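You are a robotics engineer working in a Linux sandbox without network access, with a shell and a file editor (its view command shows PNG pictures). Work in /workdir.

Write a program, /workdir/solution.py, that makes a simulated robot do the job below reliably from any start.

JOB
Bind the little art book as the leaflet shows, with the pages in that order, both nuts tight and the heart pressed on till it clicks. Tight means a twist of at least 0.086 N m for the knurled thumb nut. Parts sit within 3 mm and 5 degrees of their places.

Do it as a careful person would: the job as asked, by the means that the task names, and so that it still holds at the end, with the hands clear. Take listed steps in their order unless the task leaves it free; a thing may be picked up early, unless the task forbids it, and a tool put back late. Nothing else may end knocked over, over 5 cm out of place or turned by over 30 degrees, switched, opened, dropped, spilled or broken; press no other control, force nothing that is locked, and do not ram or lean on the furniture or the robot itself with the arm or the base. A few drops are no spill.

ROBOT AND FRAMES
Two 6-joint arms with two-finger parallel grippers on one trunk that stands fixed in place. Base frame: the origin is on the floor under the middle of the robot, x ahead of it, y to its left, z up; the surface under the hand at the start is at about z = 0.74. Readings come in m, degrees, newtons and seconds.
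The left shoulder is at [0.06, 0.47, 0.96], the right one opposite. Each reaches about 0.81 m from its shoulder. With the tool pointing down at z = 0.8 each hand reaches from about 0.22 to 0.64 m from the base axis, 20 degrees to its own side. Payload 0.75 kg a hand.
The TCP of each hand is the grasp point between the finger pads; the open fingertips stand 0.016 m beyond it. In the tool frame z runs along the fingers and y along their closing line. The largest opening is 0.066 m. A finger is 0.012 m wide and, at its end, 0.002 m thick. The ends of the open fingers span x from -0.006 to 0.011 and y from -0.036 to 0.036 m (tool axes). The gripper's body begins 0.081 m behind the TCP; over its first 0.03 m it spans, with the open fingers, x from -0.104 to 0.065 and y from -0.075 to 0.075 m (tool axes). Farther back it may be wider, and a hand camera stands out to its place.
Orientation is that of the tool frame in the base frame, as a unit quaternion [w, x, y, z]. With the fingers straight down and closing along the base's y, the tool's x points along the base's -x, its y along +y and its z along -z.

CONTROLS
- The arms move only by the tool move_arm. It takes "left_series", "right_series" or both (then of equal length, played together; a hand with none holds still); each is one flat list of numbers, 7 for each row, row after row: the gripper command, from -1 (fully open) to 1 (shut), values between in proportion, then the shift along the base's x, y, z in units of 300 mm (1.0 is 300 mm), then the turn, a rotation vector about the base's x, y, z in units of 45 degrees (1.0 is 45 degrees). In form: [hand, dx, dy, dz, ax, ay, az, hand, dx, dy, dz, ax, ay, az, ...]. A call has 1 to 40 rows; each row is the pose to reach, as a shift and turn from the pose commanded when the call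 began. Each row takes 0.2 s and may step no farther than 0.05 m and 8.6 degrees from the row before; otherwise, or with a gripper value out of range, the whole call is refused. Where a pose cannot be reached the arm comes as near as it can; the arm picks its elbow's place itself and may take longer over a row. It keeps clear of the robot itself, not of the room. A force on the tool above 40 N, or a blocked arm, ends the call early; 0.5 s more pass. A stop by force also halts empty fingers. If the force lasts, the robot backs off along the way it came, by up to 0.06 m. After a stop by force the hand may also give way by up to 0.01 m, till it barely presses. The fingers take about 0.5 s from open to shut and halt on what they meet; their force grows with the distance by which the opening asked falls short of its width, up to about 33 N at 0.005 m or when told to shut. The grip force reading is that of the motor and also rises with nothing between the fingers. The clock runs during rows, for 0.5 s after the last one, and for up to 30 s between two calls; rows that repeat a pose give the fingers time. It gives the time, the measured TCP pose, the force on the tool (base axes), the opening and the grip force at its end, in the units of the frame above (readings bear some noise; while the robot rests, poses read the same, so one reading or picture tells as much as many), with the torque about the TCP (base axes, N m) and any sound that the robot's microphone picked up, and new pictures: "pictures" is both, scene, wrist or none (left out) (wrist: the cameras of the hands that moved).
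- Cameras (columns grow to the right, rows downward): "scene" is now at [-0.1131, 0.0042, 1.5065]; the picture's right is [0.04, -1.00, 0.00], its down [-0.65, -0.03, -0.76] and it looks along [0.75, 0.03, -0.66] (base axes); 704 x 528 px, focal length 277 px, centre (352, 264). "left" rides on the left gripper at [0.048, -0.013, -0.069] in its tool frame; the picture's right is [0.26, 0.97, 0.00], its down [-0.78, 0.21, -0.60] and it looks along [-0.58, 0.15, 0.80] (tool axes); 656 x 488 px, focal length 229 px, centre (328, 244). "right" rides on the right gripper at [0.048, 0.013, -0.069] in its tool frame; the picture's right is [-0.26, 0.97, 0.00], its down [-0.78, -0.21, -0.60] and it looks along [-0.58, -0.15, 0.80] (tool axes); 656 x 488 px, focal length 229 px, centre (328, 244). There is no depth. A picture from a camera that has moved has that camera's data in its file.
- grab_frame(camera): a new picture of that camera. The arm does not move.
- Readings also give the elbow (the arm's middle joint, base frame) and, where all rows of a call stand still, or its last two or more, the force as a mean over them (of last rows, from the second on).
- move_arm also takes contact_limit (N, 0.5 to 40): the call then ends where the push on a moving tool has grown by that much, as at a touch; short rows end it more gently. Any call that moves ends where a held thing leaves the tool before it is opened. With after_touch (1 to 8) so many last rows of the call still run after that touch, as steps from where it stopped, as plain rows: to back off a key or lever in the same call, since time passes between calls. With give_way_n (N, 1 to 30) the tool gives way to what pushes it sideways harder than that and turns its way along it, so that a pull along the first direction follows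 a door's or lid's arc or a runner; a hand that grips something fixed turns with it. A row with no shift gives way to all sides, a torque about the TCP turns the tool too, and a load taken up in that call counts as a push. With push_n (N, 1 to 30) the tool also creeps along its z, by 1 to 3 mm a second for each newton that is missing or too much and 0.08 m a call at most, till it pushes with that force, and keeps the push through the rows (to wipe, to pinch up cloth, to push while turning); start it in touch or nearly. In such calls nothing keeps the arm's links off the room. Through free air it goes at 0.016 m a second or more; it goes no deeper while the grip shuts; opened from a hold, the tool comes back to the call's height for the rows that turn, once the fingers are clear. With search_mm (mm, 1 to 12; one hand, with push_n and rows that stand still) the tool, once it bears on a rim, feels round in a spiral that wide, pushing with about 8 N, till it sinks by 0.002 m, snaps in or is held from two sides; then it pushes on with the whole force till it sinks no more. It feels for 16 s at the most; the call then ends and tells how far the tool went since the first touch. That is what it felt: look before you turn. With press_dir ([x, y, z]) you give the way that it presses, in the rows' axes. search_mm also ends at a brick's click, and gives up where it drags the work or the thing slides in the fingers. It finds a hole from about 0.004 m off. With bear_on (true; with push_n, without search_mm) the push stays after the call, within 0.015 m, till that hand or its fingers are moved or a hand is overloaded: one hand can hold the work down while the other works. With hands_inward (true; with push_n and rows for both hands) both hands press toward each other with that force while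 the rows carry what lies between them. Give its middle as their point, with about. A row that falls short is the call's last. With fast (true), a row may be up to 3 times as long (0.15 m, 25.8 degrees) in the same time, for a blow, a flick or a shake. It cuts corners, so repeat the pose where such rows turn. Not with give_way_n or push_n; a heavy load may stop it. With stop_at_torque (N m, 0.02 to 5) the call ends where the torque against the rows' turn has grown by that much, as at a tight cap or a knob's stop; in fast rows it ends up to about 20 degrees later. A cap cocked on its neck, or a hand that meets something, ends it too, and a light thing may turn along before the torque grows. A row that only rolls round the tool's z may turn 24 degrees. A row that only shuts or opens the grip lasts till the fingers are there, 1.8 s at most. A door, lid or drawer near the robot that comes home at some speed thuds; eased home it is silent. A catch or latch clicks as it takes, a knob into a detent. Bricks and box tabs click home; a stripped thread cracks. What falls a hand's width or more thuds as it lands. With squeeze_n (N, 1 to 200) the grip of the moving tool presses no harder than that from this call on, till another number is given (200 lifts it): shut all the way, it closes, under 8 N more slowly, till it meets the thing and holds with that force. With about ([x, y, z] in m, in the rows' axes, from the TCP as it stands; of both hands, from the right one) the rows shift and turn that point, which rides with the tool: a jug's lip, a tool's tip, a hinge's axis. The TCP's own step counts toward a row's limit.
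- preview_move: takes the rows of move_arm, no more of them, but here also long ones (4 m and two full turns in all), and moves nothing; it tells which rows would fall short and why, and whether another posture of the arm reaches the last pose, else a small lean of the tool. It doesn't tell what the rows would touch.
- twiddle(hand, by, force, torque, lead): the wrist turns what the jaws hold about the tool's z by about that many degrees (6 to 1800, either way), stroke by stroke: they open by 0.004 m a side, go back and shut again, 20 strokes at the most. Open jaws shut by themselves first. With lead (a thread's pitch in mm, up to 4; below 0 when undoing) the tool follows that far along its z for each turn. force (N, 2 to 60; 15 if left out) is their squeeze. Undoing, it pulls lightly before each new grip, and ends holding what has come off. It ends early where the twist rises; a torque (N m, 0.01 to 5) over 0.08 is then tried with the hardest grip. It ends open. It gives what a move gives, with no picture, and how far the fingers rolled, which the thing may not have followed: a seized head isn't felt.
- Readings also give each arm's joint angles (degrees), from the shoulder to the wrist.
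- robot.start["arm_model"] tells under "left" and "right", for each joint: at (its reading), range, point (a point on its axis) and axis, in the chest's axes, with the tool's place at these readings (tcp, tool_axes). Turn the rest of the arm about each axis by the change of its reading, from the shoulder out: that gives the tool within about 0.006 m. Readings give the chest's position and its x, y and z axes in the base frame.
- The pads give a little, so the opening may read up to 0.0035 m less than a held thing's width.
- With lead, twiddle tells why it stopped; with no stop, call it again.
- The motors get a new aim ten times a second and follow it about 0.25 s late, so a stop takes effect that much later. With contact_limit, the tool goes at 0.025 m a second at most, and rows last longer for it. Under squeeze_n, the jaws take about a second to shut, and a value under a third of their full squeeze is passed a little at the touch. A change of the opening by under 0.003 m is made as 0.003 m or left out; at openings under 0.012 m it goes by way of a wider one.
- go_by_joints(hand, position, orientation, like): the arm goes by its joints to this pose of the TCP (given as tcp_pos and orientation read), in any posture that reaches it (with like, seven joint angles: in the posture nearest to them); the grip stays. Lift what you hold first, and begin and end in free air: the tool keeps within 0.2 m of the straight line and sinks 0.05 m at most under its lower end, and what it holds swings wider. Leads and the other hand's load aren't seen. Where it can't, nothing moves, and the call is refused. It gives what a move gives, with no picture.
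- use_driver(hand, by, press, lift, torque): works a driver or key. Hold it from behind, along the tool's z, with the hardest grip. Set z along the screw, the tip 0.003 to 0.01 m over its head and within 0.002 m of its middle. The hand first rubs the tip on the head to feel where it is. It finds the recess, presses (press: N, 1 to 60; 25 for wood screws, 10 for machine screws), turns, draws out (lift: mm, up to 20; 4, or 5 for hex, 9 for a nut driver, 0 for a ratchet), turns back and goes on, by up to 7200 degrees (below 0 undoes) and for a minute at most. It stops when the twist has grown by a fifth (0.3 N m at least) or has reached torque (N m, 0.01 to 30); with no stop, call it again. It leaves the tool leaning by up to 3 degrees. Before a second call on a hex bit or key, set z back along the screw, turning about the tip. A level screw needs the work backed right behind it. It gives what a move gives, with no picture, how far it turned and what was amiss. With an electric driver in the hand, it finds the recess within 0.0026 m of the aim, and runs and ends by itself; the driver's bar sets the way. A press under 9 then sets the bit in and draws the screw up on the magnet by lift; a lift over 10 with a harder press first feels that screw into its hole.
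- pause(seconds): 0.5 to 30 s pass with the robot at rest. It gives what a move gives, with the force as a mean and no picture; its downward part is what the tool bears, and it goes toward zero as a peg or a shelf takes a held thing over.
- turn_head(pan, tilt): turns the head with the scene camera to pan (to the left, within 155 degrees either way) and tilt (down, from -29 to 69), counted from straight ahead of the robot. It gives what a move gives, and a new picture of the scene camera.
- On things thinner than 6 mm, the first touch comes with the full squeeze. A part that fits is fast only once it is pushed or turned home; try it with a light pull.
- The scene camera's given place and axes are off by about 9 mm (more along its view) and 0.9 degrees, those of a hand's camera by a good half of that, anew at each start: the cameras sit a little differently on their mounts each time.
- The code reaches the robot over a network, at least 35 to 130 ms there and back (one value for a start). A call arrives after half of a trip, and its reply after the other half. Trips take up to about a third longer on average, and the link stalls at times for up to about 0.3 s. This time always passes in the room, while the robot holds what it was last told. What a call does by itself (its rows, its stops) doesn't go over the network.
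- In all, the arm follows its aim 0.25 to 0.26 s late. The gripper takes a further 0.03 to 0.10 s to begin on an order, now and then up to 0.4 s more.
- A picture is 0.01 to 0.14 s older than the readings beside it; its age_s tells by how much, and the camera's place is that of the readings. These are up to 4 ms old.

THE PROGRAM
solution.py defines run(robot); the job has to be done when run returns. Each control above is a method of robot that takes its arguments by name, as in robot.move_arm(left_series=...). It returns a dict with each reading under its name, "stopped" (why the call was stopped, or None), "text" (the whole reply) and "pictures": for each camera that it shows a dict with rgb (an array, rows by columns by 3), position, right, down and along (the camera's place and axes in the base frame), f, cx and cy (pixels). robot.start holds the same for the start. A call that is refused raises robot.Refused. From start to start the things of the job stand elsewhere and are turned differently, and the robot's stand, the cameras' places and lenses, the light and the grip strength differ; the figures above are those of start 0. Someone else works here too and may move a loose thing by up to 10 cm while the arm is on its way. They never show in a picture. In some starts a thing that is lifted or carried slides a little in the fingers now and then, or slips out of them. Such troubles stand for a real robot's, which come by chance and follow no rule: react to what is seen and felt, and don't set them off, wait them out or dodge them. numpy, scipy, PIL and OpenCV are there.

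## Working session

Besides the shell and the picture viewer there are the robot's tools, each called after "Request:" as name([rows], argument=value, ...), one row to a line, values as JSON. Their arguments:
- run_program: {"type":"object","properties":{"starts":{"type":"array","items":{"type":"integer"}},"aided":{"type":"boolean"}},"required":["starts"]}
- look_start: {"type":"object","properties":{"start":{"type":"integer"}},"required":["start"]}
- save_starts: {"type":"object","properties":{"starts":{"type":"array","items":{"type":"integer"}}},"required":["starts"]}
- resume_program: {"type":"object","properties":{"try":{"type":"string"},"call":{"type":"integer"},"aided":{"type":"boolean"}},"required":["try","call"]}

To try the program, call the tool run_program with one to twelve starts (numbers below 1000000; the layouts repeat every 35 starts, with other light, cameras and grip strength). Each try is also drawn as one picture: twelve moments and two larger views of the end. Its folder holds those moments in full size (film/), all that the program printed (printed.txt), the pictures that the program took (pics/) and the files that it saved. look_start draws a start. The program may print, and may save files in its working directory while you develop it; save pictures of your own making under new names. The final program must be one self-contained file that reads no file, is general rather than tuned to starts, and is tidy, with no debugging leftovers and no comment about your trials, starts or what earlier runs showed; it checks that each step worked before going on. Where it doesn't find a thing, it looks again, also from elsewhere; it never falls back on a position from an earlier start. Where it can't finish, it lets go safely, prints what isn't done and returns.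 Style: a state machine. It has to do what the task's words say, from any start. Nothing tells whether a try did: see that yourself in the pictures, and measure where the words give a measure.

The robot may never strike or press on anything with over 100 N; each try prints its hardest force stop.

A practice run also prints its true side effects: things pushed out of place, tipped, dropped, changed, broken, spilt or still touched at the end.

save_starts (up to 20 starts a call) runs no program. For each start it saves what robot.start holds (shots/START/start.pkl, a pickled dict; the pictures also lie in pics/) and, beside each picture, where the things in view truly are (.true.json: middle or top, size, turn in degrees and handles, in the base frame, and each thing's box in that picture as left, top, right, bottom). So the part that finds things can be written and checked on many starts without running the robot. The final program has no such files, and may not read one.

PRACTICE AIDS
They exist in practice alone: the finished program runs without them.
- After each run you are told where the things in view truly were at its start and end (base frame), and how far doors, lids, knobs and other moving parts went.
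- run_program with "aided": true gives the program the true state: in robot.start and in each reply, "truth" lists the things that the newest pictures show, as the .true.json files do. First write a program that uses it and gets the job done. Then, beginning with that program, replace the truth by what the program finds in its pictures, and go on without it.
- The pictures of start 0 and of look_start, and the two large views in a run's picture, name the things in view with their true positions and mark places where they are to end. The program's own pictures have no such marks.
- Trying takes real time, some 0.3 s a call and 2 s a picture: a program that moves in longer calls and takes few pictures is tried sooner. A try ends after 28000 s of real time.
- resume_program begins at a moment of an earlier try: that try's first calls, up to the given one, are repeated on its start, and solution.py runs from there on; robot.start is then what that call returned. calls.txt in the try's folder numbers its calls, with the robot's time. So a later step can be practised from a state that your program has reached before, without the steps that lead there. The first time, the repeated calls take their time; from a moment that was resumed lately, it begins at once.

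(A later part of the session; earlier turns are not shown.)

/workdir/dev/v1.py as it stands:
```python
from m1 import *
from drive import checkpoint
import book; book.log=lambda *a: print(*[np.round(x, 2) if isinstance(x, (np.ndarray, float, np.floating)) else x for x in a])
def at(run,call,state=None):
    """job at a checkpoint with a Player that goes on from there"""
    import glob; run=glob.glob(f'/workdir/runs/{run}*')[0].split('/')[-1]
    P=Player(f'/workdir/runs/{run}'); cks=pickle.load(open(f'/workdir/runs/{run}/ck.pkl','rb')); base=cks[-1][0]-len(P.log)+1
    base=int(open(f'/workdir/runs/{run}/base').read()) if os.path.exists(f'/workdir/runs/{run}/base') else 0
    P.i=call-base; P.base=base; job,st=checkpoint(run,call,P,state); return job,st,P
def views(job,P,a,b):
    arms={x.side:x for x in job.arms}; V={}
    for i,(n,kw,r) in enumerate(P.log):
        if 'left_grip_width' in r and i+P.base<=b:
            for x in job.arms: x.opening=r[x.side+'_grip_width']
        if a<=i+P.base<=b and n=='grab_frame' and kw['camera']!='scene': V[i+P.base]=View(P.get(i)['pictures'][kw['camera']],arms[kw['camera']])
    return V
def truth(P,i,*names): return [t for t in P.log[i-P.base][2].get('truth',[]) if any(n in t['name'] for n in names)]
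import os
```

Request:
run_program(starts=[20,21,22,23,24,25,26,27,28,29,30,31], aided=false)

```text
start 20: the program ran to its end; ended at 2244 s after 1648 calls; force stops 0; side effects: none; picture: runs/061_start20/film.png
truly, at the start (base frame, m): back cover middle [0.584, 0.056, 0.777], turned 90.0 degrees; painted page middle [0.453, 0.152, 0.756], turned -88.0 degrees; spacer strip middle [0.314, -0.342, 0.755], turned -90.0 degrees; painted page middle [0.353, 0.298, 0.756], turned -92.0 degrees; spacer strip middle [0.36, -0.342, 0.755], turned -90.0 degrees; painted page middle [0.452, -0.198, 0.756], turned -88.0 degrees; spacer strip middle [0.406, -0.342, 0.755], turned -90.0 degrees; painted page middle [0.553, 0.297, 0.756], turned -92.0 degrees; spacer strip middle [0.452, -0.343, 0.755], turned -90.0 degrees; painted page middle [0.352, -0.197, 0.756], turned -88.0 degrees; spacer strip middle [0.498, -0.343, 0.755], turned -90.0 degrees; painted page middle [0.353, 0.153, 0.756], turned -92.0 degrees; spacer strip middle [0.544, -0.343, 0.755], turned -90.0 degrees; painted page middle [0.453, 0.297, 0.756], turned -88.0 degrees; spacer strip middle [0.59, -0.343, 0.755], turned -90.0 degrees; front cover middle [0.552, -0.198, 0.757], turned -90.0 degrees
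truly, at the end (base frame, m): back cover middle [0.305, -0.09, 0.777], turned -130.0 degrees; painted page middle [0.305, -0.09, 0.755], turned -131.0 degrees; spacer strip middle [0.321, -0.103, 0.769], turned -130.0 degrees; painted page middle [0.305, -0.09, 0.762], turned -130.0 degrees; painted page middle [0.305, -0.09, 0.768], turned -130.0 degrees; painted page middle [0.305, -0.09, 0.774], turned -129.0 degrees; painted page middle [0.305, -0.09, 0.781], turned -130.0 degrees; spacer strip middle [0.32, -0.103, 0.763], turned -130.0 degrees; painted page middle [0.305, -0.09, 0.787], turned -130.0 degrees; painted page middle [0.305, -0.09, 0.794], turned -130.0 degrees; spacer strip middle [0.32, -0.103, 0.756], turned -130.0 degrees; front cover middle [0.306, -0.09, 0.801], turned -131.0 degrees; knurled thumb nut middle [0.297, -0.131, 0.806], turned 132.0 degrees; knurled thumb nut middle [0.344, -0.075, 0.806], turned 32.0 degrees; resin heart middle [0.3, -0.085, 0.806], turned -131.0 degrees
The book is bound.

start 21: the program ran to its end; ended at 2270 s after 1525 calls; force stops 0; side effects: none; picture: runs/061_start21/film.png
truly, at the start (base frame, m): back cover middle [0.541, 0.176, 0.777], turned 76.0 degrees; painted page middle [0.493, 0.326, 0.756], turned -89.0 degrees; spacer strip middle [0.345, -0.166, 0.755], turned -91.0 degrees; painted page middle [0.397, 0.473, 0.756], turned -93.0 degrees; spacer strip middle [0.391, -0.167, 0.755], turned -91.0 degrees; painted page middle [0.486, -0.024, 0.756], turned -89.0 degrees; spacer strip middle [0.437, -0.168, 0.755], turned -91.0 degrees; painted page middle [0.597, 0.469, 0.756], turned -93.0 degrees; spacer strip middle [0.483, -0.169, 0.755], turned -91.0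 degrees; painted page middle [0.386, -0.022, 0.756], turned -89.0 degrees; spacer strip middle [0.529, -0.17, 0.755], turned -91.0 degrees; painted page middle [0.393, 0.328, 0.756], turned -93.0 degrees; spacer strip middle [0.575, -0.171, 0.755], turned -91.0 degrees; painted page middle [0.497, 0.471, 0.756], turned -89.0 degrees; spacer strip middle [0.621, -0.172, 0.755], turned -91.0 degrees; front cover middle [0.586, -0.026, 0.757], turned -91.0 degrees
truly, at the end (base frame, m): back cover middle [0.37, 0.12, 0.777], turned -121.0 degrees; painted page middle [0.371, 0.119, 0.755], turned -120.0 degrees; painted page middle [0.37, 0.12, 0.768], turned -121.0 degrees; painted page middle [0.371, 0.12, 0.774], turned -121.0 degrees; painted page middle [0.37, 0.12, 0.781], turned -121.0 degrees; painted page middle [0.371, 0.12, 0.787], turned -120.0 degrees; painted page middle [0.37, 0.121, 0.794], turned -121.0 degrees; front cover middle [0.371, 0.12, 0.801], turned -121.0 degrees; knurled thumb nut middle [0.369, 0.079, 0.806], turned -89.0 degrees; knurled thumb nut middle [0.406, 0.141, 0.806], turned -42.0 degrees; resin heart middle [0.365, 0.125, 0.806], turned -121.0 degrees
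Setback in DRAG: the fingers have not closed on the front cover.
The book is bound.

start 22: the program ran to its end; ended at 2220 s after 1593 calls; force stops 0; side effects: none; picture: runs/061_start22/film.png
truly, at the start (base frame, m): back cover middle [0.514, 0.075, 0.777], turned 97.0 degrees; painted page middle [0.417, 0.236, 0.756], turned -88.0 degrees; spacer strip middle [0.276, -0.258, 0.755], turned -90.0 degrees; painted page middle [0.317, 0.381, 0.756], turned -92.0 degrees; spacer strip middle [0.322, -0.259, 0.755], turned -90.0 degrees; painted page middle [0.415, -0.114, 0.756], turned -88.0 degrees; spacer strip middle [0.368, -0.259, 0.755], turned -90.0 degrees; painted page middle [0.517, 0.381, 0.756], turned -92.0 degrees; spacer strip middle [0.414, -0.259, 0.755], turned -90.0 degrees; painted page middle [0.315, -0.114, 0.756], turned -88.0 degrees; spacer strip middle [0.46, -0.259, 0.755], turned -90.0 degrees; painted page middle [0.317, 0.236, 0.756], turned -92.0 degrees; spacer strip middle [0.506, -0.259, 0.755], turned -90.0 degrees; painted page middle [0.417, 0.381, 0.756], turned -88.0 degrees; spacer strip middle [0.552, -0.26, 0.755], turned -90.0 degrees; front cover middle [0.515, -0.114, 0.757], turned -90.0 degrees
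truly, at the end (base frame, m): back cover middle [0.299, 0.016, 0.777], turned -103.0 degrees; painted page middle [0.299, 0.016, 0.755], turned -104.0 degrees; painted page middle [0.299, 0.016, 0.762], turned -103.0 degrees; painted page middle [0.299, 0.016, 0.768], turned -103.0 degrees; painted page middle [0.299, 0.015, 0.774], turned -103.0 degrees; painted page middle [0.299, 0.016, 0.781], turned -103.0 degrees; painted page middle [0.299, 0.016, 0.787], turned -104.0 degrees; painted page middle [0.299, 0.016, 0.794], turned -103.0 degrees; front cover middle [0.3, 0.016, 0.801], turned -104.0 degrees; knurled thumb nut middle [0.31, -0.024, 0.806], turned 136.0 degrees; knurled thumb nut middle [0.327, 0.046, 0.806], turned 136.0 degrees; resin heart middle [0.292, 0.018, 0.806], turned -104.0 degrees
Setback in THREAD: the book is not where it was.
The book is bound.

start 23: the program ran to its end; ended at 2273 s after 1531 calls; force stops 0; side effects: none; picture: runs/061_start23/film.png
truly, at the start (base frame, m): back cover middle [0.499, 0.151, 0.777], turned 122.0 degrees; painted page middle [0.388, 0.29, 0.756], turned -89.0 degrees; spacer strip middle [0.238, -0.201, 0.755], turned -91.0 degrees; painted page middle [0.291, 0.437, 0.756], turned -93.0 degrees; spacer strip middle [0.284, -0.203, 0.755], turned -91.0 degrees; painted page middle [0.379, -0.06, 0.756], turned -89.0 degrees; spacer strip middle [0.33, -0.204, 0.755], turned -91.0 degrees; painted page middle [0.491, 0.433, 0.756], turned -93.0 degrees; spacer strip middle [0.376, -0.205, 0.755], turned -91.0 degrees; painted page middle [0.28, -0.057, 0.756], turned -89.0 degrees; spacer strip middle [0.422, -0.206, 0.755], turned -91.0 degrees; painted page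 middle [0.288, 0.293, 0.756], turned -93.0 degrees; spacer strip middle [0.468, -0.207, 0.755], turned -91.0 degrees; painted page middle [0.391, 0.435, 0.756], turned -89.0 degrees; spacer strip middle [0.514, -0.208, 0.755], turned -91.0 degrees; front cover middle [0.479, -0.062, 0.757], turned -91.0 degrees
truly, at the end (base frame, m): back cover middle [0.318, 0.058, 0.777], turned -105.0 degrees; painted page middle [0.318, 0.058, 0.755], turned -106.0 degrees; painted page middle [0.318, 0.058, 0.762], turned -106.0 degrees; painted page middle [0.318, 0.058, 0.768], turned -105.0 degrees; painted page middle [0.318, 0.058, 0.774], turned -105.0 degrees; painted page middle [0.318, 0.058, 0.781], turned -106.0 degrees; painted page middle [0.318, 0.058, 0.787], turned -105.0 degrees; painted page middle [0.318, 0.058, 0.794], turned -106.0 degrees; front cover middle [0.319, 0.058, 0.801], turned -106.0 degrees; knurled thumb nut middle [0.328, 0.018, 0.806], turned 36.0 degrees; knurled thumb nut middle [0.347, 0.087, 0.806], turned -74.0 degrees; resin heart middle [0.311, 0.061, 0.806], turned -106.0 degrees
Setback in PICK: there is no room for the hand.
The book is bound.

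start 24: the program ran to its end; ended at 2295 s after 1621 calls; force stops 0; side effects: none; picture: runs/061_start24/film.png
truly, at the start (base frame, m): back cover middle [0.395, 0.289, 0.777], turned -7.0 degrees; painted page middle [0.454, 0.398, 0.756], turned -90.0 degrees; spacer strip middle [0.302, -0.093, 0.755], turned -92.0 degrees; painted page middle [0.358, 0.545, 0.756], turned -94.0 degrees; spacer strip middle [0.348, -0.095, 0.755], turned -92.0 degrees; painted page middle [0.444, 0.048, 0.756], turned -90.0 degrees; spacer strip middle [0.394, -0.096, 0.755], turned -92.0 degrees; painted page middle [0.558, 0.54, 0.756], turned -94.0 degrees; spacer strip middle [0.44, -0.097, 0.755], turned -92.0 degrees; painted page middle [0.344, 0.051, 0.756], turned -90.0 degrees; spacer strip middle [0.486, -0.098, 0.755], turned -92.0 degrees; painted page middle [0.354, 0.4, 0.756], turned -94.0 degrees; spacer strip middle [0.532, -0.1, 0.755], turned -92.0 degrees; painted page middle [0.458, 0.543, 0.756], turned -90.0 degrees; spacer strip middle [0.578, -0.101, 0.755], turned -92.0 degrees; front cover middle [0.544, 0.045, 0.757], turned -92.0 degrees
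truly, at the end (base frame, m): back cover middle [0.35, 0.251, 0.777], turned -115.0 degrees; painted page middle [0.35, 0.252, 0.755], turned -116.0 degrees; painted page middle [0.35, 0.252, 0.762], turned -115.0 degrees; painted page middle [0.349, 0.251, 0.768], turned -115.0 degrees; painted page middle [0.35, 0.252, 0.774], turned -115.0 degrees; painted page middle [0.35, 0.252, 0.781], turned -115.0 degrees; painted page middle [0.35, 0.252, 0.787], turned -115.0 degrees; painted page middle [0.35, 0.252, 0.794], turned -115.0 degrees; front cover middle [0.351, 0.252, 0.801], turned -116.0 degrees; knurled thumb nut middle [0.353, 0.21, 0.806], turned 153.0 degrees; knurled thumb nut middle [0.383, 0.275, 0.806], turned 106.0 degrees; resin heart middle [0.344, 0.255, 0.806], turned -116.0 degrees; binding board middle [0.449, 0.222, 0.746], turned -92.0 degrees
Setback in PICK: the fingers do not get round the spacer.
The book is bound.

start 25: the program ran to its end; ended at 2408 s after 1746 calls; force stops 0; side effects: none; picture: runs/061_start25/film.png
truly, at the start (base frame, m): back cover middle [0.574, 0.175, 0.777], turned 130.0 degrees; painted page middle [0.497, 0.372, 0.756], turned -90.0 degrees; spacer strip middle [0.338, -0.117, 0.755], turned -92.0 degrees; painted page middle [0.404, 0.521, 0.756], turned -94.0 degrees; spacer strip middle [0.384, -0.119, 0.755], turned -92.0 degrees; painted page middle [0.482, 0.022, 0.756], turned -90.0 degrees; spacer strip middle [0.43, -0.121, 0.755], turned -92.0 degrees; painted page middle [0.603, 0.512, 0.756], turned -94.0 degrees; spacer strip middle [0.476, -0.123, 0.755], turned -92.0 degrees; painted page middle [0.382, 0.026, 0.756], turned -90.0 degrees; spacer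 strip middle [0.522, -0.125, 0.755], turned -92.0 degrees; painted page middle [0.397, 0.376, 0.756], turned -94.0 degrees; spacer strip middle [0.568, -0.127, 0.755], turned -92.0 degrees; painted page middle [0.504, 0.517, 0.756], turned -90.0 degrees; spacer strip middle [0.614, -0.129, 0.755], turned -92.0 degrees; front cover middle [0.582, 0.018, 0.757], turned -92.0 degrees
truly, at the end (base frame, m): back cover middle [0.427, 0.244, 0.777], turned -116.0 degrees; painted page middle [0.428, 0.244, 0.755], turned -116.0 degrees; painted page middle [0.428, 0.245, 0.762], turned -116.0 degrees; painted page middle [0.428, 0.244, 0.768], turned -116.0 degrees; painted page middle [0.427, 0.244, 0.774], turned -116.0 degrees; painted page middle [0.428, 0.245, 0.781], turned -116.0 degrees; painted page middle [0.427, 0.245, 0.787], turned -117.0 degrees; painted page middle [0.428, 0.245, 0.794], turned -117.0 degrees; front cover middle [0.428, 0.245, 0.801], turned -117.0 degrees; knurled thumb nut middle [0.461, 0.268, 0.806], turned -38.0 degrees; knurled thumb nut middle [0.43, 0.203, 0.806], turned -25.0 degrees; resin heart middle [0.421, 0.248, 0.806], turned -118.0 degrees
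Setback in THREAD: a move was cut short: stopped in row 5 (left hand): the held thing left the tool; the commanded pose is now the measured one.
The book is bound.

start 26: the program ran to its end; ended at 2337 s after 1608 calls; force stops 0; side effects: none; picture: runs/061_start26/film.png
truly, at the start (base frame, m): back cover middle [0.477, 0.241, 0.777], turned -123.0 degrees; painted page middle [0.474, 0.379, 0.756], turned -87.0 degrees; spacer strip middle [0.348, -0.119, 0.755], turned -89.0 degrees; painted page middle [0.37, 0.521, 0.756], turned -91.0 degrees; spacer strip middle [0.394, -0.118, 0.755], turned -89.0 degrees; painted page middle [0.482, 0.029, 0.756], turned -87.0 degrees; spacer strip middle [0.44, -0.117, 0.755], turned -89.0 degrees; painted page middle [0.57, 0.526, 0.756], turned -91.0 degrees; spacer strip middle [0.486, -0.116, 0.755], turned -89.0 degrees; painted page middle [0.382, 0.026, 0.756], turned -87.0 degrees; spacer strip middle [0.532, -0.115, 0.755], turned -89.0 degrees; painted page middle [0.374, 0.376, 0.756], turned -91.0 degrees; spacer strip middle [0.578, -0.114, 0.755], turned -89.0 degrees; painted page middle [0.47, 0.524, 0.756], turned -87.0 degrees; spacer strip middle [0.624, -0.112, 0.755], turned -89.0 degrees; front cover middle [0.582, 0.032, 0.757], turned -89.0 degrees
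truly, at the end (base frame, m): back cover middle [0.383, 0.25, 0.777], turned -102.0 degrees; painted page middle [0.383, 0.251, 0.755], turned -102.0 degrees; painted page middle [0.383, 0.251, 0.762], turned -102.0 degrees; painted page middle [0.383, 0.251, 0.768], turned -102.0 degrees; painted page middle [0.383, 0.251, 0.774], turned -102.0 degrees; painted page middle [0.383, 0.251, 0.781], turned -102.0 degrees; painted page middle [0.383, 0.251, 0.787], turned -102.0 degrees; painted page middle [0.383, 0.251, 0.794], turned -102.0 degrees; front cover middle [0.383, 0.251, 0.801], turned -103.0 degrees; knurled thumb nut middle [0.395, 0.211, 0.806], turned 33.0 degrees; knurled thumb nut middle [0.41, 0.281, 0.806], turned -51.0 degrees; resin heart middle [0.376, 0.253, 0.806], turned -102.0 degrees
The book is bound.

start 27: the program ran to its end; ended at 2444 s after 1637 calls; force stops 0; side effects: none; picture: runs/061_start27/film.png
truly, at the start (base frame, m): back cover middle [0.567, 0.278, 0.777], turned 8.0 degrees; painted page middle [0.44, 0.392, 0.756], turned -87.0 degrees; spacer strip middle [0.309, -0.105, 0.755], turned -89.0 degrees; painted page middle [0.338, 0.536, 0.756], turned -91.0 degrees; spacer strip middle [0.355, -0.104, 0.755], turned -89.0 degrees; painted page middle [0.445, 0.042, 0.756], turned -87.0 degrees; spacer strip middle [0.401, -0.103, 0.755], turned -89.0 degrees; painted page middle [0.538, 0.539, 0.756], turned -91.0 degrees; spacer strip middle [0.447, -0.103, 0.755], turned -89.0 degrees; painted page middle [0.345, 0.041, 0.756], turned -87.0 degrees; spacer strip middle [0.493, -0.102, 0.755], turned -89.0 degrees; painted page middle [0.34, 0.391, 0.756], turned -91.0 degrees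; spacer strip middle [0.539, -0.101, 0.755], turned -89.0 degrees; painted page middle [0.438, 0.537, 0.756], turned -87.0 degrees; spacer strip middle [0.585, -0.101, 0.755], turned -89.0 degrees; front cover middle [0.545, 0.044, 0.757], turned -89.0 degrees
truly, at the end (base frame, m): back cover middle [0.415, 0.261, 0.777], turned -104.0 degrees; painted page middle [0.414, 0.26, 0.755], turned -104.0 degrees; painted page middle [0.414, 0.261, 0.762], turned -103.0 degrees; painted page middle [0.414, 0.261, 0.768], turned -104.0 degrees; painted page middle [0.414, 0.261, 0.774], turned -104.0 degrees; painted page middle [0.415, 0.261, 0.781], turned -104.0 degrees; painted page middle [0.415, 0.261, 0.787], turned -104.0 degrees; painted page middle [0.415, 0.261, 0.794], turned -104.0 degrees; front cover middle [0.415, 0.261, 0.801], turned -105.0 degrees; knurled thumb nut middle [0.443, 0.291, 0.806], turned -153.0 degrees; knurled thumb nut middle [0.426, 0.221, 0.806], turned -91.0 degrees; resin heart middle [0.408, 0.263, 0.806], turned -105.0 degrees; binding board middle [0.443, 0.217, 0.746], turned -89.0 degrees
The book is bound.

start 28: the program ran to its end; ended at 2357 s after 1604 calls; force stops 0; side effects: none; picture: runs/061_start28/film.png
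truly, at the start (base frame, m): back cover middle [0.6, 0.2, 0.777], turned -105.0 degrees; painted page middle [0.439, 0.396, 0.756], turned -88.0 degrees; spacer strip middle [0.302, -0.099, 0.755], turned -90.0 degrees; painted page middle [0.339, 0.541, 0.756], turned -92.0 degrees; spacer strip middle [0.348, -0.099, 0.755], turned -90.0 degrees; painted page middle [0.44, 0.046, 0.756], turned -88.0 degrees; spacer strip middle [0.394, -0.099, 0.755], turned -90.0 degrees; painted page middle [0.539, 0.541, 0.756], turned -92.0 degrees; spacer strip middle [0.44, -0.099, 0.755], turned -90.0 degrees; painted page middle [0.34, 0.046, 0.756], turned -88.0 degrees; spacer strip middle [0.486, -0.099, 0.755], turned -90.0 degrees; painted page middle [0.339, 0.396, 0.756], turned -92.0 degrees; spacer strip middle [0.532, -0.099, 0.755], turned -90.0 degrees; painted page middle [0.439, 0.541, 0.756], turned -88.0 degrees; spacer strip middle [0.578, -0.099, 0.755], turned -90.0 degrees; front cover middle [0.54, 0.046, 0.757], turned -90.0 degrees
truly, at the end (base frame, m): back cover middle [0.325, 0.208, 0.777], turned -116.0 degrees; painted page middle [0.326, 0.209, 0.755], turned -116.0 degrees; painted page middle [0.326, 0.209, 0.762], turned -116.0 degrees; painted page middle [0.326, 0.209, 0.768], turned -116.0 degrees; painted page middle [0.325, 0.208, 0.774], turned -116.0 degrees; painted page middle [0.325, 0.209, 0.781], turned -116.0 degrees; painted page middle [0.325, 0.209, 0.787], turned -116.0 degrees; painted page middle [0.326, 0.209, 0.794], turned -116.0 degrees; front cover middle [0.326, 0.209, 0.801], turned -116.0 degrees; knurled thumb nut middle [0.359, 0.232, 0.806], turned 66.0 degrees; knurled thumb nut middle [0.328,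 0.167, 0.807], turned 17.0 degrees; resin heart middle [0.319, 0.213, 0.806], turned -117.0 degrees; binding board middle [0.439, 0.221, 0.746], turned -90.0 degrees
The book is bound.

start 29: the program ran to its end; ended at 2208 s after 1520 calls; force stops 0; side effects: none; picture: runs/061_start29/film.png
truly, at the start (base frame, m): back cover middle [0.573, 0.089, 0.777], turned -97.0 degrees; painted page middle [0.42, 0.287, 0.756], turned -89.0 degrees; spacer strip middle [0.276, -0.207, 0.755], turned -91.0 degrees; painted page middle [0.322, 0.433, 0.756], turned -93.0 degrees; spacer strip middle [0.322, -0.207, 0.755], turned -91.0 degrees; painted page middle [0.416, -0.063, 0.756], turned -89.0 degrees; spacer strip middle [0.368, -0.208, 0.755], turned -91.0 degrees; painted page middle [0.522, 0.43, 0.756], turned -93.0 degrees; spacer strip middle [0.414, -0.208, 0.755], turned -91.0 degrees; painted page middle [0.316, -0.062, 0.756], turned -89.0 degrees; spacer strip middle [0.46, -0.209, 0.755], turned -91.0 degrees; painted page middle [0.32, 0.288, 0.756], turned -93.0 degrees; spacer strip middle [0.506, -0.21, 0.755], turned -91.0 degrees; painted page middle [0.422, 0.432, 0.756], turned -89.0 degrees; spacer strip middle [0.552, -0.21, 0.755], turned -91.0 degrees; front cover middle [0.516, -0.065, 0.757], turned -91.0 degrees
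truly, at the end (base frame, m): back cover middle [0.335, 0.064, 0.777], turned -107.0 degrees; painted page middle [0.334, 0.064, 0.755], turned -107.0 degrees; painted page middle [0.335, 0.064, 0.762], turned -107.0 degrees; painted page middle [0.334, 0.064, 0.768], turned -107.0 degrees; painted page middle [0.335, 0.064, 0.774], turned -107.0 degrees; painted page middle [0.335, 0.065, 0.781], turned -107.0 degrees; painted page middle [0.335, 0.065, 0.787], turned -107.0 degrees; painted page middle [0.335, 0.065, 0.794], turned -107.0 degrees; front cover middle [0.335, 0.065, 0.801], turned -108.0 degrees; knurled thumb nut middle [0.344, 0.024, 0.807], turned 122.0 degrees; knurled thumb nut middle [0.364, 0.093, 0.806], turned -58.0 degrees; resin heart middle [0.328, 0.067, 0.806], turned -108.0 degrees
Setback in SCREW: a move was cut short: stopped in row 9 (left hand): the held thing left the tool; the commanded pose is now the measured one.
The book is bound.

start 30: the program ran to its end; ended at 2429 s after 1728 calls; force stops 0; side effects: none; picture: runs/061_start30/film.png
truly, at the start (base frame, m): back cover middle [0.446, 0.181, 0.777], turned -178.0 degrees; painted page middle [0.466, 0.362, 0.756], turned -91.0 degrees; spacer strip middle [0.301, -0.124, 0.755], turned -93.0 degrees; painted page middle [0.374, 0.513, 0.756], turned -95.0 degrees; spacer strip middle [0.347, -0.127, 0.755], turned -93.0 degrees; painted page middle [0.447, 0.013, 0.756], turned -91.0 degrees; spacer strip middle [0.393, -0.129, 0.755], turned -93.0 degrees; painted page middle [0.574, 0.501, 0.756], turned -95.0 degrees; spacer strip middle [0.439, -0.132, 0.755], turned -93.0 degrees; painted page middle [0.347, 0.018, 0.756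], turned -91.0 degrees; spacer strip middle [0.484, -0.135, 0.755], turned -93.0 degrees; painted page middle [0.366, 0.368, 0.756], turned -95.0 degrees; spacer strip middle [0.53, -0.137, 0.755], turned -93.0 degrees; painted page middle [0.474, 0.507, 0.756], turned -91.0 degrees; spacer strip middle [0.576, -0.14, 0.755], turned -93.0 degrees; front cover middle [0.546, 0.007, 0.757], turned -93.0 degrees
truly, at the end (base frame, m): back cover middle [0.405, 0.252, 0.777], turned -128.0 degrees; painted page middle [0.405, 0.252, 0.755], turned -128.0 degrees; painted page middle [0.405, 0.252, 0.762], turned -128.0 degrees; painted page middle [0.405, 0.252, 0.768], turned -128.0 degrees; painted page middle [0.405, 0.252, 0.774], turned -128.0 degrees; painted page middle [0.405, 0.252, 0.781], turned -129.0 degrees; painted page middle [0.405, 0.252, 0.787], turned -129.0 degrees; painted page middle [0.406, 0.252, 0.794], turned -129.0 degrees; front cover middle [0.406, 0.252, 0.801], turned -129.0 degrees; knurled thumb nut middle [0.443, 0.268, 0.806], turned 54.0 degrees; knurled thumb nut middle [0.399, 0.211, 0.806], turned -93.0 degrees; resin heart middle [0.4, 0.257, 0.806], turned -129.0 degrees; binding board middle [0.456, 0.188, 0.746], turned -93.0 degrees
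Setback in PICK: something holds the hand up.
Setback in PICK: something holds the hand up.
The book is bound.

start 31: the program ran to its end; ended at 2250 s after 1593 calls; force stops 0; side effects: none; picture: runs/061_start31/film.png
truly, at the start (base frame, m): back cover middle [0.525, 0.201, 0.777], turned 15.0 degrees; painted page middle [0.377, 0.257, 0.756], turned -87.0 degrees; spacer strip middle [0.252, -0.241, 0.755], turned -89.0 degrees; painted page middle [0.274, 0.4, 0.756], turned -91.0 degrees; spacer strip middle [0.298, -0.24, 0.755], turned -89.0 degrees; painted page middle [0.386, -0.093, 0.756], turned -87.0 degrees; spacer strip middle [0.343, -0.239, 0.755], turned -89.0 degrees; painted page middle [0.474, 0.405, 0.756], turned -91.0 degrees; spacer strip middle [0.389, -0.237, 0.755], turned -89.0 degrees; painted page middle [0.286, -0.095, 0.756], turned -87.0 degrees; spacer strip middle [0.435, -0.236, 0.755], turned -89.0 degrees; painted page middle [0.277, 0.255, 0.756], turned -91.0 degrees; spacer strip middle [0.481, -0.235, 0.755], turned -89.0 degrees; painted page middle [0.374, 0.402, 0.756], turned -87.0 degrees; spacer strip middle [0.527, -0.234, 0.755], turned -89.0 degrees; front cover middle [0.486, -0.09, 0.757], turned -89.0 degrees
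truly, at the end (base frame, m): back cover middle [0.333, 0.056, 0.777], turned -119.0 degrees; painted page middle [0.333, 0.056, 0.755], turned -119.0 degrees; painted page middle [0.333, 0.057, 0.762], turned -118.0 degrees; painted page middle [0.333, 0.056, 0.768], turned -118.0 degrees; painted page middle [0.333, 0.056, 0.774], turned -118.0 degrees; painted page middle [0.333, 0.056, 0.781], turned -119.0 degrees; painted page middle [0.333, 0.057, 0.787], turned -118.0 degrees; painted page middle [0.334, 0.056, 0.794], turned -118.0 degrees; front cover middle [0.334, 0.056, 0.801], turned -119.0 degrees; knurled thumb nut middle [0.334, 0.015, 0.806], turned 10.0 degrees; knurled thumb nut middle [0.368, 0.078, 0.806], turned 68.0 degrees; resin heart middle [0.328, 0.06, 0.806], turned -119.0 degrees
Setback in PICK: the fingers do not get round the heart.
Setback in PICK: the fingers do not get round the heart.
The book is bound.
```

```bash
cd /workdir; ls runs/061_start20; cat solution.py; cd dev; cat s1.py u7.py x6.py | head -80
```

```text
base
calls.txt
ck.pkl
film
film.png
notes.txt
pics
printed.txt
rec.pkl
solution.py
import sys; sys.path.insert(0,'/workdir/dev')
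from drive import *
def run(robot):
    drive(robot)
import sys,glob,re
for d in sorted(glob.glob(f'/workdir/runs/{sys.argv[1]}_start*'),key=lambda d:int(d.split('start')[1])):
    L=open(d+'/notes.txt').read().split('\n')
    sb=[re.sub(r"Setback\(|'|\)",'',l[8:90]).strip() for l in L if l.startswith('SETBACK')]
    pr=[];n=0
    for l in L:
        if l.startswith('  probe'): n+=1
        if l.startswith('  started') or l.startswith('SETBACK SCREW'): pr.append(n); n=0
    print(d.split('/')[-1],'plans',sum(l.startswith('PLAN') for l in L),'search',sum(l.startswith('@') and 'SEARCH' in l for l in L),'caught',sum(l.startswith('  caught') for l in L),'probes',pr,'tighten',sum(l.startswith('@') and 'TIGHTEN' in l for l in L),'snd',[re.findall(r'heard: ([^\']*)',l)[0] for l in L if 'SOUND' in l], sb)
# final true state of the stack: tilt, offset and yaw of each board relative to the back cover
from v1 import *
import glob,sys
for d in sorted(glob.glob(f'/workdir/runs/{sys.argv[1]}*')):
    P=Player(d); best=None
    for i in range(len(P.log)-1,max(0,len(P.log)-40),-1):
        t=P.log[i][2].get('truth',[])
        if sum(x['name'][:5] in('paint','space') for x in t)>=13 and t[0]['name'][:4]=='back': best=t; break
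    if not best: print(d[-12:],'no view'); continue
    b=best[0]; R=turn('z',-b['yaw']*DEG)[:2,:2]; rows=sorted((x for x in best[1:] if x['name'][:5] in('paint','space','front')),key=lambda x:x['centre'][2])
    off=[R@(np.array(x['centre'][:2])-b['centre'][:2])*1000-[0,20*(x['name'][0]=='s')] for x in rows]
    print(d[-12:],i-len(P.log),'tilt',''.join(str(x['tilt']) for x in rows),'off',np.round(np.hypot(*np.array(off).T)).astype(int),'yaw',[int((x['yaw']-b['yaw']+90)%180-90) for x in rows])
import pickle,sys,glob,numpy as np,re
for d in sorted(glob.glob(f'/workdir/runs/{sys.argv[1]}_start*')):
    L=pickle.load(open(d+'/rec.pkl','rb')); marks=[(int(l.split()[1]),l.split()[2]) for l in open(d+'/notes.txt') if l.startswith('@')]
    T=[n for n,s in marks if s=='TIGHTEN']
    if not T: continue
    print(d[-11:],'last tighten',T[-1],[m for m in marks if m[0]>T[-1] and m[1] in('LOCATE','PRESS','CHECK','DONE')][:5]); last=None
    for i in range(T[-1]+15,len(L)):
        t=L[i][2].get('truth',[]); b=[x for x in t if 'back' in x['name']] or [x for x in t if 'front' in x['name']]
        a=[round((b[0]['yaw']-x['yaw'])%360) for x in t if b and 'nut' in x['name']]
        if a and a!=last: print(f'{i}:{a}',end=' '); last=a
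    print()
```

View /workdir/runs/061_start20/film.png

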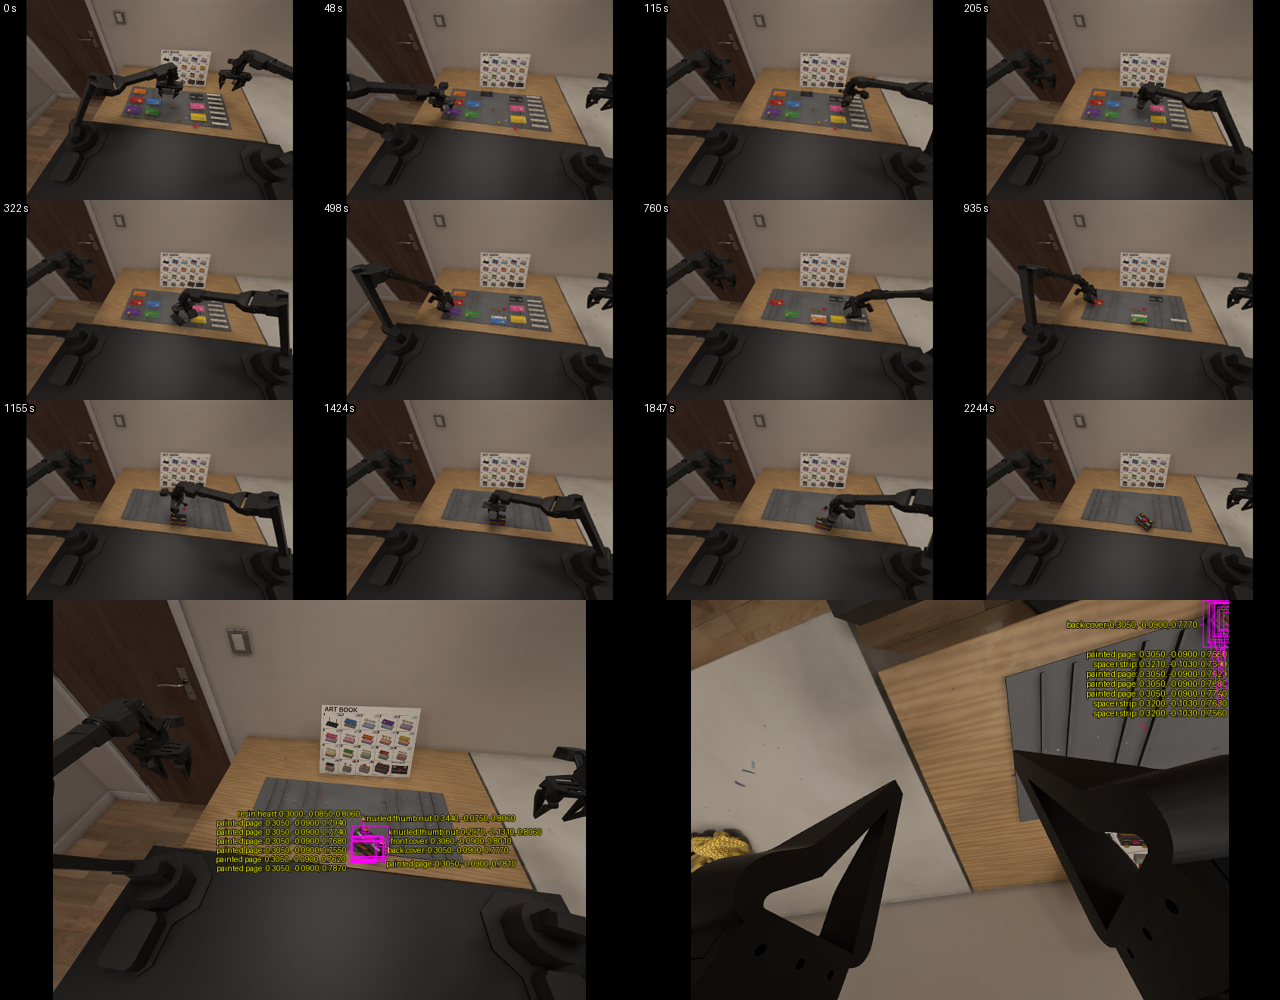

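```bash
cd /workdir/dev; python3 s1.py 061 | cut -c1-330; cat m1.py; for s in 20 21 22 23 24 25 26 27 28 29 30 31; do echo "== $s"; grep -E "^  test|^  check|^  push" ../runs/061_start$s/notes.txt | cut -c1-100 | tr '\n' ';' | sed 's/  */ /g' | cut -c1-700; echo; done
```

```text
061_start20 plans 23 search 0 caught 9 probes [2, 2] tighten 27 snd ['snap'] []
061_start21 plans 25 search 1 caught 9 probes [2, 2] tighten 21 snd ['snap'] ['DRAG the fingers have not closed on the front cover']
061_start22 plans 20 search 0 caught 11 probes [2, 2] tighten 22 snd ['snap'] ['THREAD the book is not where it was']
061_start23 plans 24 search 1 caught 6 probes [2, 2] tighten 21 snd ['snap'] ['PICK there is no room for the hand']
061_start24 plans 24 search 1 caught 9 probes [2, 2] tighten 21 snd ['snap'] ['PICK the fingers do not get round the spacer']
061_start25 plans 28 search 2 caught 6 probes [2, 2] tighten 22 snd ['snap'] ['THREAD a move was cut short: stopped in row 5 (left hand: the held thing']
061_start26 plans 29 search 1 caught 4 probes [2, 2] tighten 21 snd ['snap'] []
061_start27 plans 25 search 2 caught 14 probes [2, 2] tighten 22 snd ['snap'] []
061_start28 plans 24 search 0 caught 4 probes [2, 2] tighten 22 snd ['snap'] []
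061_start29 plans 22 search 1 caught 6 probes [0, 2, 2] tighten 21 snd ['snap'] ['SCREW a move was cut short: stopped in row 9 (left hand: the held thing']
061_start30 plans 30 search 2 caught 5 probes [2, 2] tighten 23 snd ['snap'] ['PICK something holds the hand up', 'PICK something holds the hand up']
061_start31 plans 24 search 2 caught 11 probes [2, 4] tighten 21 snd ['snap'] ['PICK the fingers do not get round the heart', 'PICK the fingers do not get round the heart']
import sys; sys.path.insert(0,'/workdir/dev')
from book import *
from harness import Player
import pickle
np.set_printoptions(linewidth=200,suppress=True,precision=2)
def load(d):
    P=Player(d); c=pickle.load(open(d+'/cal.pkl','rb')); arms={k:Arm(P,k) for k in('left','right')}; head=Head()
    for b,f,g in zip((head,*arms.values()),c['flaws'],c['grey']): b.flaws=f; b.grey=g
    V={i:View(P.get(i)['pictures'][kw['camera']],arms[kw['camera']]) for i,(n,kw,r) in enumerate(P.log) if n=='grab_frame'}
    return P,arms,V,c['n']
def crop(v,X,R,size=260,lines=()):
    cam=inverse(v.camera); u=v.pixels(apply(cam,X)); r=229*R/apply(cam,X)[2]; k=size/2/r
    M=np.array([[k,0,size/2-k*u[0]],[0,k,size/2-k*u[1]]]); im=cv2.warpAffine(v.rgb,M,(size,size),flags=cv2.INTER_CUBIC)
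    for L in lines:
        p=(v.pixels(apply(cam,L))-u)*k+size/2
        for q in p: cv2.circle(im,tuple(np.round(q).astype(int)),1,(0,255,255),-1)
    return im
def sheet(ims,cols,f='/tmp/m.png'):
    ims=list(ims); ims+=[ims[0]*0]*(-len(ims)%cols); cv2.imwrite(f,np.vstack([np.hstack(ims[i:i+cols]) for i in range(0,len(ims),cols)])[...,::-1])
if __name__=='__main__':
    P,arms,V,n=load('runs/013_start14'); C=[v for i,v in V.items() if i>=n]; print(len(C),[a.flaws.round(3) for a in arms.values()])
    for k,v in enumerate(C): cv2.imwrite(f'/tmp/c{k:02d}.png',v.rgb[...,::-1])
== 20
 test 0.11 0.15 0.09; test 0.13 0.15 0.09; test 0.15 0.15 0.09; test 0.19 0.33 0.09; test 0.19 0.32 0.09; test 0.17 0.33 0.09; test 0.28 0.28 0.09; test 0.29 0.32 0.09; test 0.24 0.28 0.09; test 0.13 0.27 0.09; push 12 [0.7 0.7 7.2] [301.09 -83.87 820.71]; push 18 [ 2.2 0.4 13.8] [301.2 -83.96 820.22]; push 24 [ 2.4 3.2 19.7] [301.29 -83.87 818.93]; check True 53 0.87 [-0.09 0.33 1.39] [ 2.22 0.69 -0.26];

== 21
 test 0.18 0.27 0.05; test 0.23 0.29 0.05; test 0.22 0.3 0.05; test 0.17 0.28 0.07; test 0.24 0.3 0.07; test 0.23 0.29 0.07; test 0.15 0.21 0.05; push 12 [ 3.2 -3.8 10.2] [378.13 117.85 819.74]; push 18 [ 2.4 -1.4 14.6] [377.84 118.25 819.63]; push 24 [ 1.3 -1.9 17.1] [378.04 118.34 818.75]; check True 46 0.74 [-0.13 0.28 0.13] [-2.1 1.36 0.92];

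== 22
 test 0.2 0.21 0.06; test 0.27 0.23 0.06; test 0.26 0.24 0.06; test 0.33 0.27 0.07; test 0.26 0.26 0.07; test 0.26 0.24 0.07; test 0.31 0.27 0.06; push 12 [-0.1 -0.9 10.6] [299.2 21.04 821.47]; push 18 [ 1.6 -0.6 14.4] [299.49 20.85 820.65]; push 24 [ 2.4 -4.1 18. ] [299.19 20.94 817.81]; check True 47 0.76 [-0.34 0.4 0.58] [-1.2 3.26 0.11];

== 23
 test 0.21 0.22 0.06; test 0.21 0.26 0.06; test 0.2 0.26 0.06; test 0.29 0.31 0.06; test 0.3 0.29 0.06; test 0.31 0.3 0.06; test 0.21 0.26 0.06; push 12 [ 1.3 -1.7 8.6] [313.66 59.52 821.24]; push 18 [ 1.1 -1.5 13.7] [313.87 59.63 820.14]; push 24 [ 0. -2.3 18.4] [313.68 59.63 819.33]; check True 45 0.73 [-0.25 0.18 -0.42] [-2.15 1.53 -0.04];

== 24
 test 0.3 0.32 0.04; test 0.31 0.33 0.04; test 0.31 0.34 0.04; test 0.29 0.34 0.06; test 0.3 0.34 0.06; test 0.25 0.31 0.06; test 0.31 0.33 0.04; push 12 [ 2. -1.1 5.2] [343.92 254.56 819.87]; push 18 [ 1.5 -1.3 13.2] [343.81 254.65 819.46]; push 24 [ 2.7 -1.2 15. ] [343.97 254.94 818.06]; check True 48 0.77 [-0.28 0.3 -0.21] [-1.6 3.33 0.15];

== 25
 test 0.32 0.36 0.09; test 0.3 0.34 0.09; test 0.33 0.36 0.09; test 0.36 0.37 0.1; test 0.36 0.39 0.1; test 0.34 0.4 0.1; test 0.31 0.35 0.09; push 12 [0.8 0.3 8.3] [435.34 243.72 820.22]; push 18 [ 1.5 -1.1 14.4] [435.23 243.92 819.43]; push 24 [ 1.2 -1.1 18.2] [435.03 244.03 818.53]; check True 45 0.73 [-0.21 0.33 0.75] [-4.62 1.18 -0.32];

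== 26
 test 0.37 0.35 0.08; test 0.36 0.35 0.08; test 0.33 0.32 0.08; test 0.37 0.36 0.06; test 0.39 0.38 0.06; test 0.37 0.38 0.06; test 0.39 0.4 0.08; push 12 [ 1. -1.2 5.4] [386.65 248.87 820.37]; push 18 [ 1.5 -0.4 13. ] [386.56 249.06 819.95]; push 24 [ 1.1 -1. 19.2] [386.68 248.99 818.87]; check True 48 0.77 [-0.31 0.45 1.02] [-4.43 2.53 0.99];

== 27
 test 0.26 0.36 0.09; test 0.32 0.37 0.09; test 0.37 0.38 0.09; test 0.11 0.26 0.06; test 0.33 0.31 0.06; test 0.34 0.32 0.06; test 0.24 0.33 0.09; push 12 [ 0.6 -0.9 8.1] [417.82 257.1 820.88]; push 18 [ 1.8 -1. 15. ] [417.53 257.4 820.57]; push 24 [ 0. -1. 20.2] [417.74 257.4 819.69]; check True 48 0.77 [-0.3 0.58 -0.02] [-3.47 3.85 0.96];

== 28
 test 0.34 0.34 0.08; test 0.37 0.37 0.08; test 0.37 0.34 0.08; test 0.41 0.45 0.07; test 0.35 0.38 0.07; test 0.35 0.38 0.07; test 0.39 0.47 0.08; push 12 [1.3 0.1 6.1] [328.76 206.85 820.17]; push 18 [ 0.3 -0.8 13.3] [328.57 207.34 819.58]; push 24 [ 0.9 0.2 21.3] [328.96 207.63 818.48]; check True 50 0.81 [-0.36 0.1 0.68] [-2.58 -0.31 -0.62];

== 29
 test 0.28 0.27 0.09; test 0.3 0.27 0.09; test 0.3 0.26 0.09; test 0.29 0.29 0.06; test 0.25 0.26 0.06; test 0.26 0.27 0.06; test 0.33 0.3 0.09; push 12 [ 0.5 -1.6 6.7] [335.81 66.23 821. ]; push 18 [ 1.2 -2. 11.8] [335.89 66.32 819.53]; check True 51 0.82 [-0.46 0.19 0.67] [-5.62 0.85 -0.04];

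== 30
 test 0.22 0.07 0.08; test 0.22 0.31 0.05; test 0.2 0.22 0.05; test 0.18 0.26 0.05; test 0.14 0.26 0.05; test 0.16 0.32 0.05; test 0.11 0.21 0.05; test 0.17 0.23 0.05; push 12 [ 0.7 -0.3 7.8] [396.41 259.62 819.79]; push 18 [ 2.6 -1.4 13.9] [396.32 259.51 819.1 ]; push 24 [ 0.8 -0.8 19.7] [396.32 259.49 818.01]; check True 48 0.77 [-0.29 0.47 0.54] [-2.15 2.94 0.71];

== 31
 test 0.17 0.24 0.09; test 0.38 0.37 0.09; test 0.34 0.34 0.09; test 0.31 0.32 0.17; test 0.32 0.35 0.17; test 0.32 0.33 0.17; test 0.39 0.43 0.09; push 12 [-0.6 -0.2 4.9] [331.15 56.69 821.18]; push 18 [ 2. -2.1 14.7] [331.37 57.07 820.19]; push 24 [ 1.2 -2.7 19.2] [331.56 56.88 819.1 ]; check True 48 0.77 [-0.33 0.19 0.39] [-3.04 0.76 0.08];
```

```bash
cd /workdir; ls runs/061_start21/film; ls runs/061_start21/pics | head -8; ls runs/061_start21/pics | tail -6; ls dev | tr '\n' ' '; grep -l -i leaflet dev/*.py
```

```text
00_0s.png
01_49s.png
02_122s.png
03_205s.png
04_330s.png
05_502s.png
06_770s.png
07_950s.png
08_1168s.png
09_1438s.png
10_1864s.png
11_2270s.png
000_left.json
000_left.png
000_right.json
000_right.png
000_scene.json
000_scene.png
006_scene.json
006_scene.png
967_left.json
967_left.png
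985_left.json
985_left.png
987_left.json
987_left.png
__pycache__ a_.py band.py book.py book_036.py book_038.py book_040.py build.py cal1.py cal2.py cal3.py cal4.py cols.py cols2.py drive.py dropper.py ed.py events.py final.py fing.pkl fing.py fing2.py fing3.py fitm.py fitm2.py h1.py h2.py h3.py h4.py harness.py jlog.py k1.py kin.py lib0.py m1.py m10.py m11.py m2.py m3.py m4.py m5.py m6.py m7.py m8.py m9.py meas1.py mont.py n1.py n2.py n3.py n4.py n5.py n6.py n7.py ortho0.py p1.py p2.py p3.py p4.py q1.py q10.py q2.py q3.py q4.py q5.py q6.py q7.py q8.py q9.py reach.py s1.py s10.py s11.py s12.py s13.py s14.py s2.py s3.py s4.py s5.py s6.py s7.py s8.py s9.py show.sh stand.py t1.py t2.py trk.py trk2.py u1.py u2.py u3.py u4.py u5.py u6.py u7.py v1.py vis0.py w1.py w2.py x1.py x2.py x3.py x4.py x5.py x6.py x7.py y1.py y2.py y3.py y4.py y5.py y6.py y7.py y8.py y9.py z1.py z2.py z3.py z4.py dev/book.py
dev/book_036.py
dev/book_038.py
dev/book_040.py
dev/m11.py
dev/m9.py
```

```bash
cd /workdir/dev; cat > lf.py <<'EOF'
# leaflets and finished books of a run, for checking by eye
import sys,glob,cv2,numpy as np,json
D=sorted(glob.glob(f'/workdir/runs/{sys.argv[1]}_start*'),key=lambda d:int(d.split('start')[1])); A=[];B=[]
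for d in D:
    im=cv2.imread(sorted(glob.glob(d+'/film/11_*'))[0]); f=sorted(glob.glob(d+'/pics/*_scene.png'))[1]; s=cv2.imread(f)
    g=s.min(2).astype(float); m=(g>0.72*np.percentile(g[:260,200:560],99))&(np.ptp(s,axis=2)<0.25*s.max(2)); m[260:]=0; m[:,:200]=0; m[:,600:]=0
    m=cv2.morphologyEx(m.astype(np.uint8),cv2.MORPH_CLOSE,np.ones((7,7))); e=cv2.boxFilter(cv2.Canny(s,60,120).astype(np.float32),-1,(100,70)); e[205:]=0
    y,x=np.unravel_index(e.argmax(),e.shape); c=cv2.resize(s[max(0,y-55):max(0,y-55)+110,x-75:x+75],(420,308),interpolation=cv2.INTER_CUBIC); c=np.clip(c*(235/np.percentile(c,92)),0,255).astype(np.uint8)
    A.append(cv2.putText(c,d.split('start')[1],(2,20),0,0.7,(0,0,255),2))
    w=sorted(glob.glob(d+'/pics/*_[lr]*.png'),key=lambda f:int(f.split('/')[-1].split('_')[0]))[-1]; c=cv2.imread(w)[60:340,140:520]; c=cv2.resize(c,(420,308),interpolation=cv2.INTER_CUBIC)
    B.append(cv2.putText(np.clip(c*1.4,0,255).astype(np.uint8),d.split('start')[1],(2,20),0,0.7,(0,0,255),2))
for L,f in (A,'/tmp/leaf.png'),(B,'/tmp/end.png'):
    L+=[L[0]*0]*(-len(L)%4); cv2.imwrite(f,np.vstack([np.hstack(L[i:i+4]) for i in range(0,len(L),4)]))
EOF
python3 lf.py 061
```

```text
(no output)
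```

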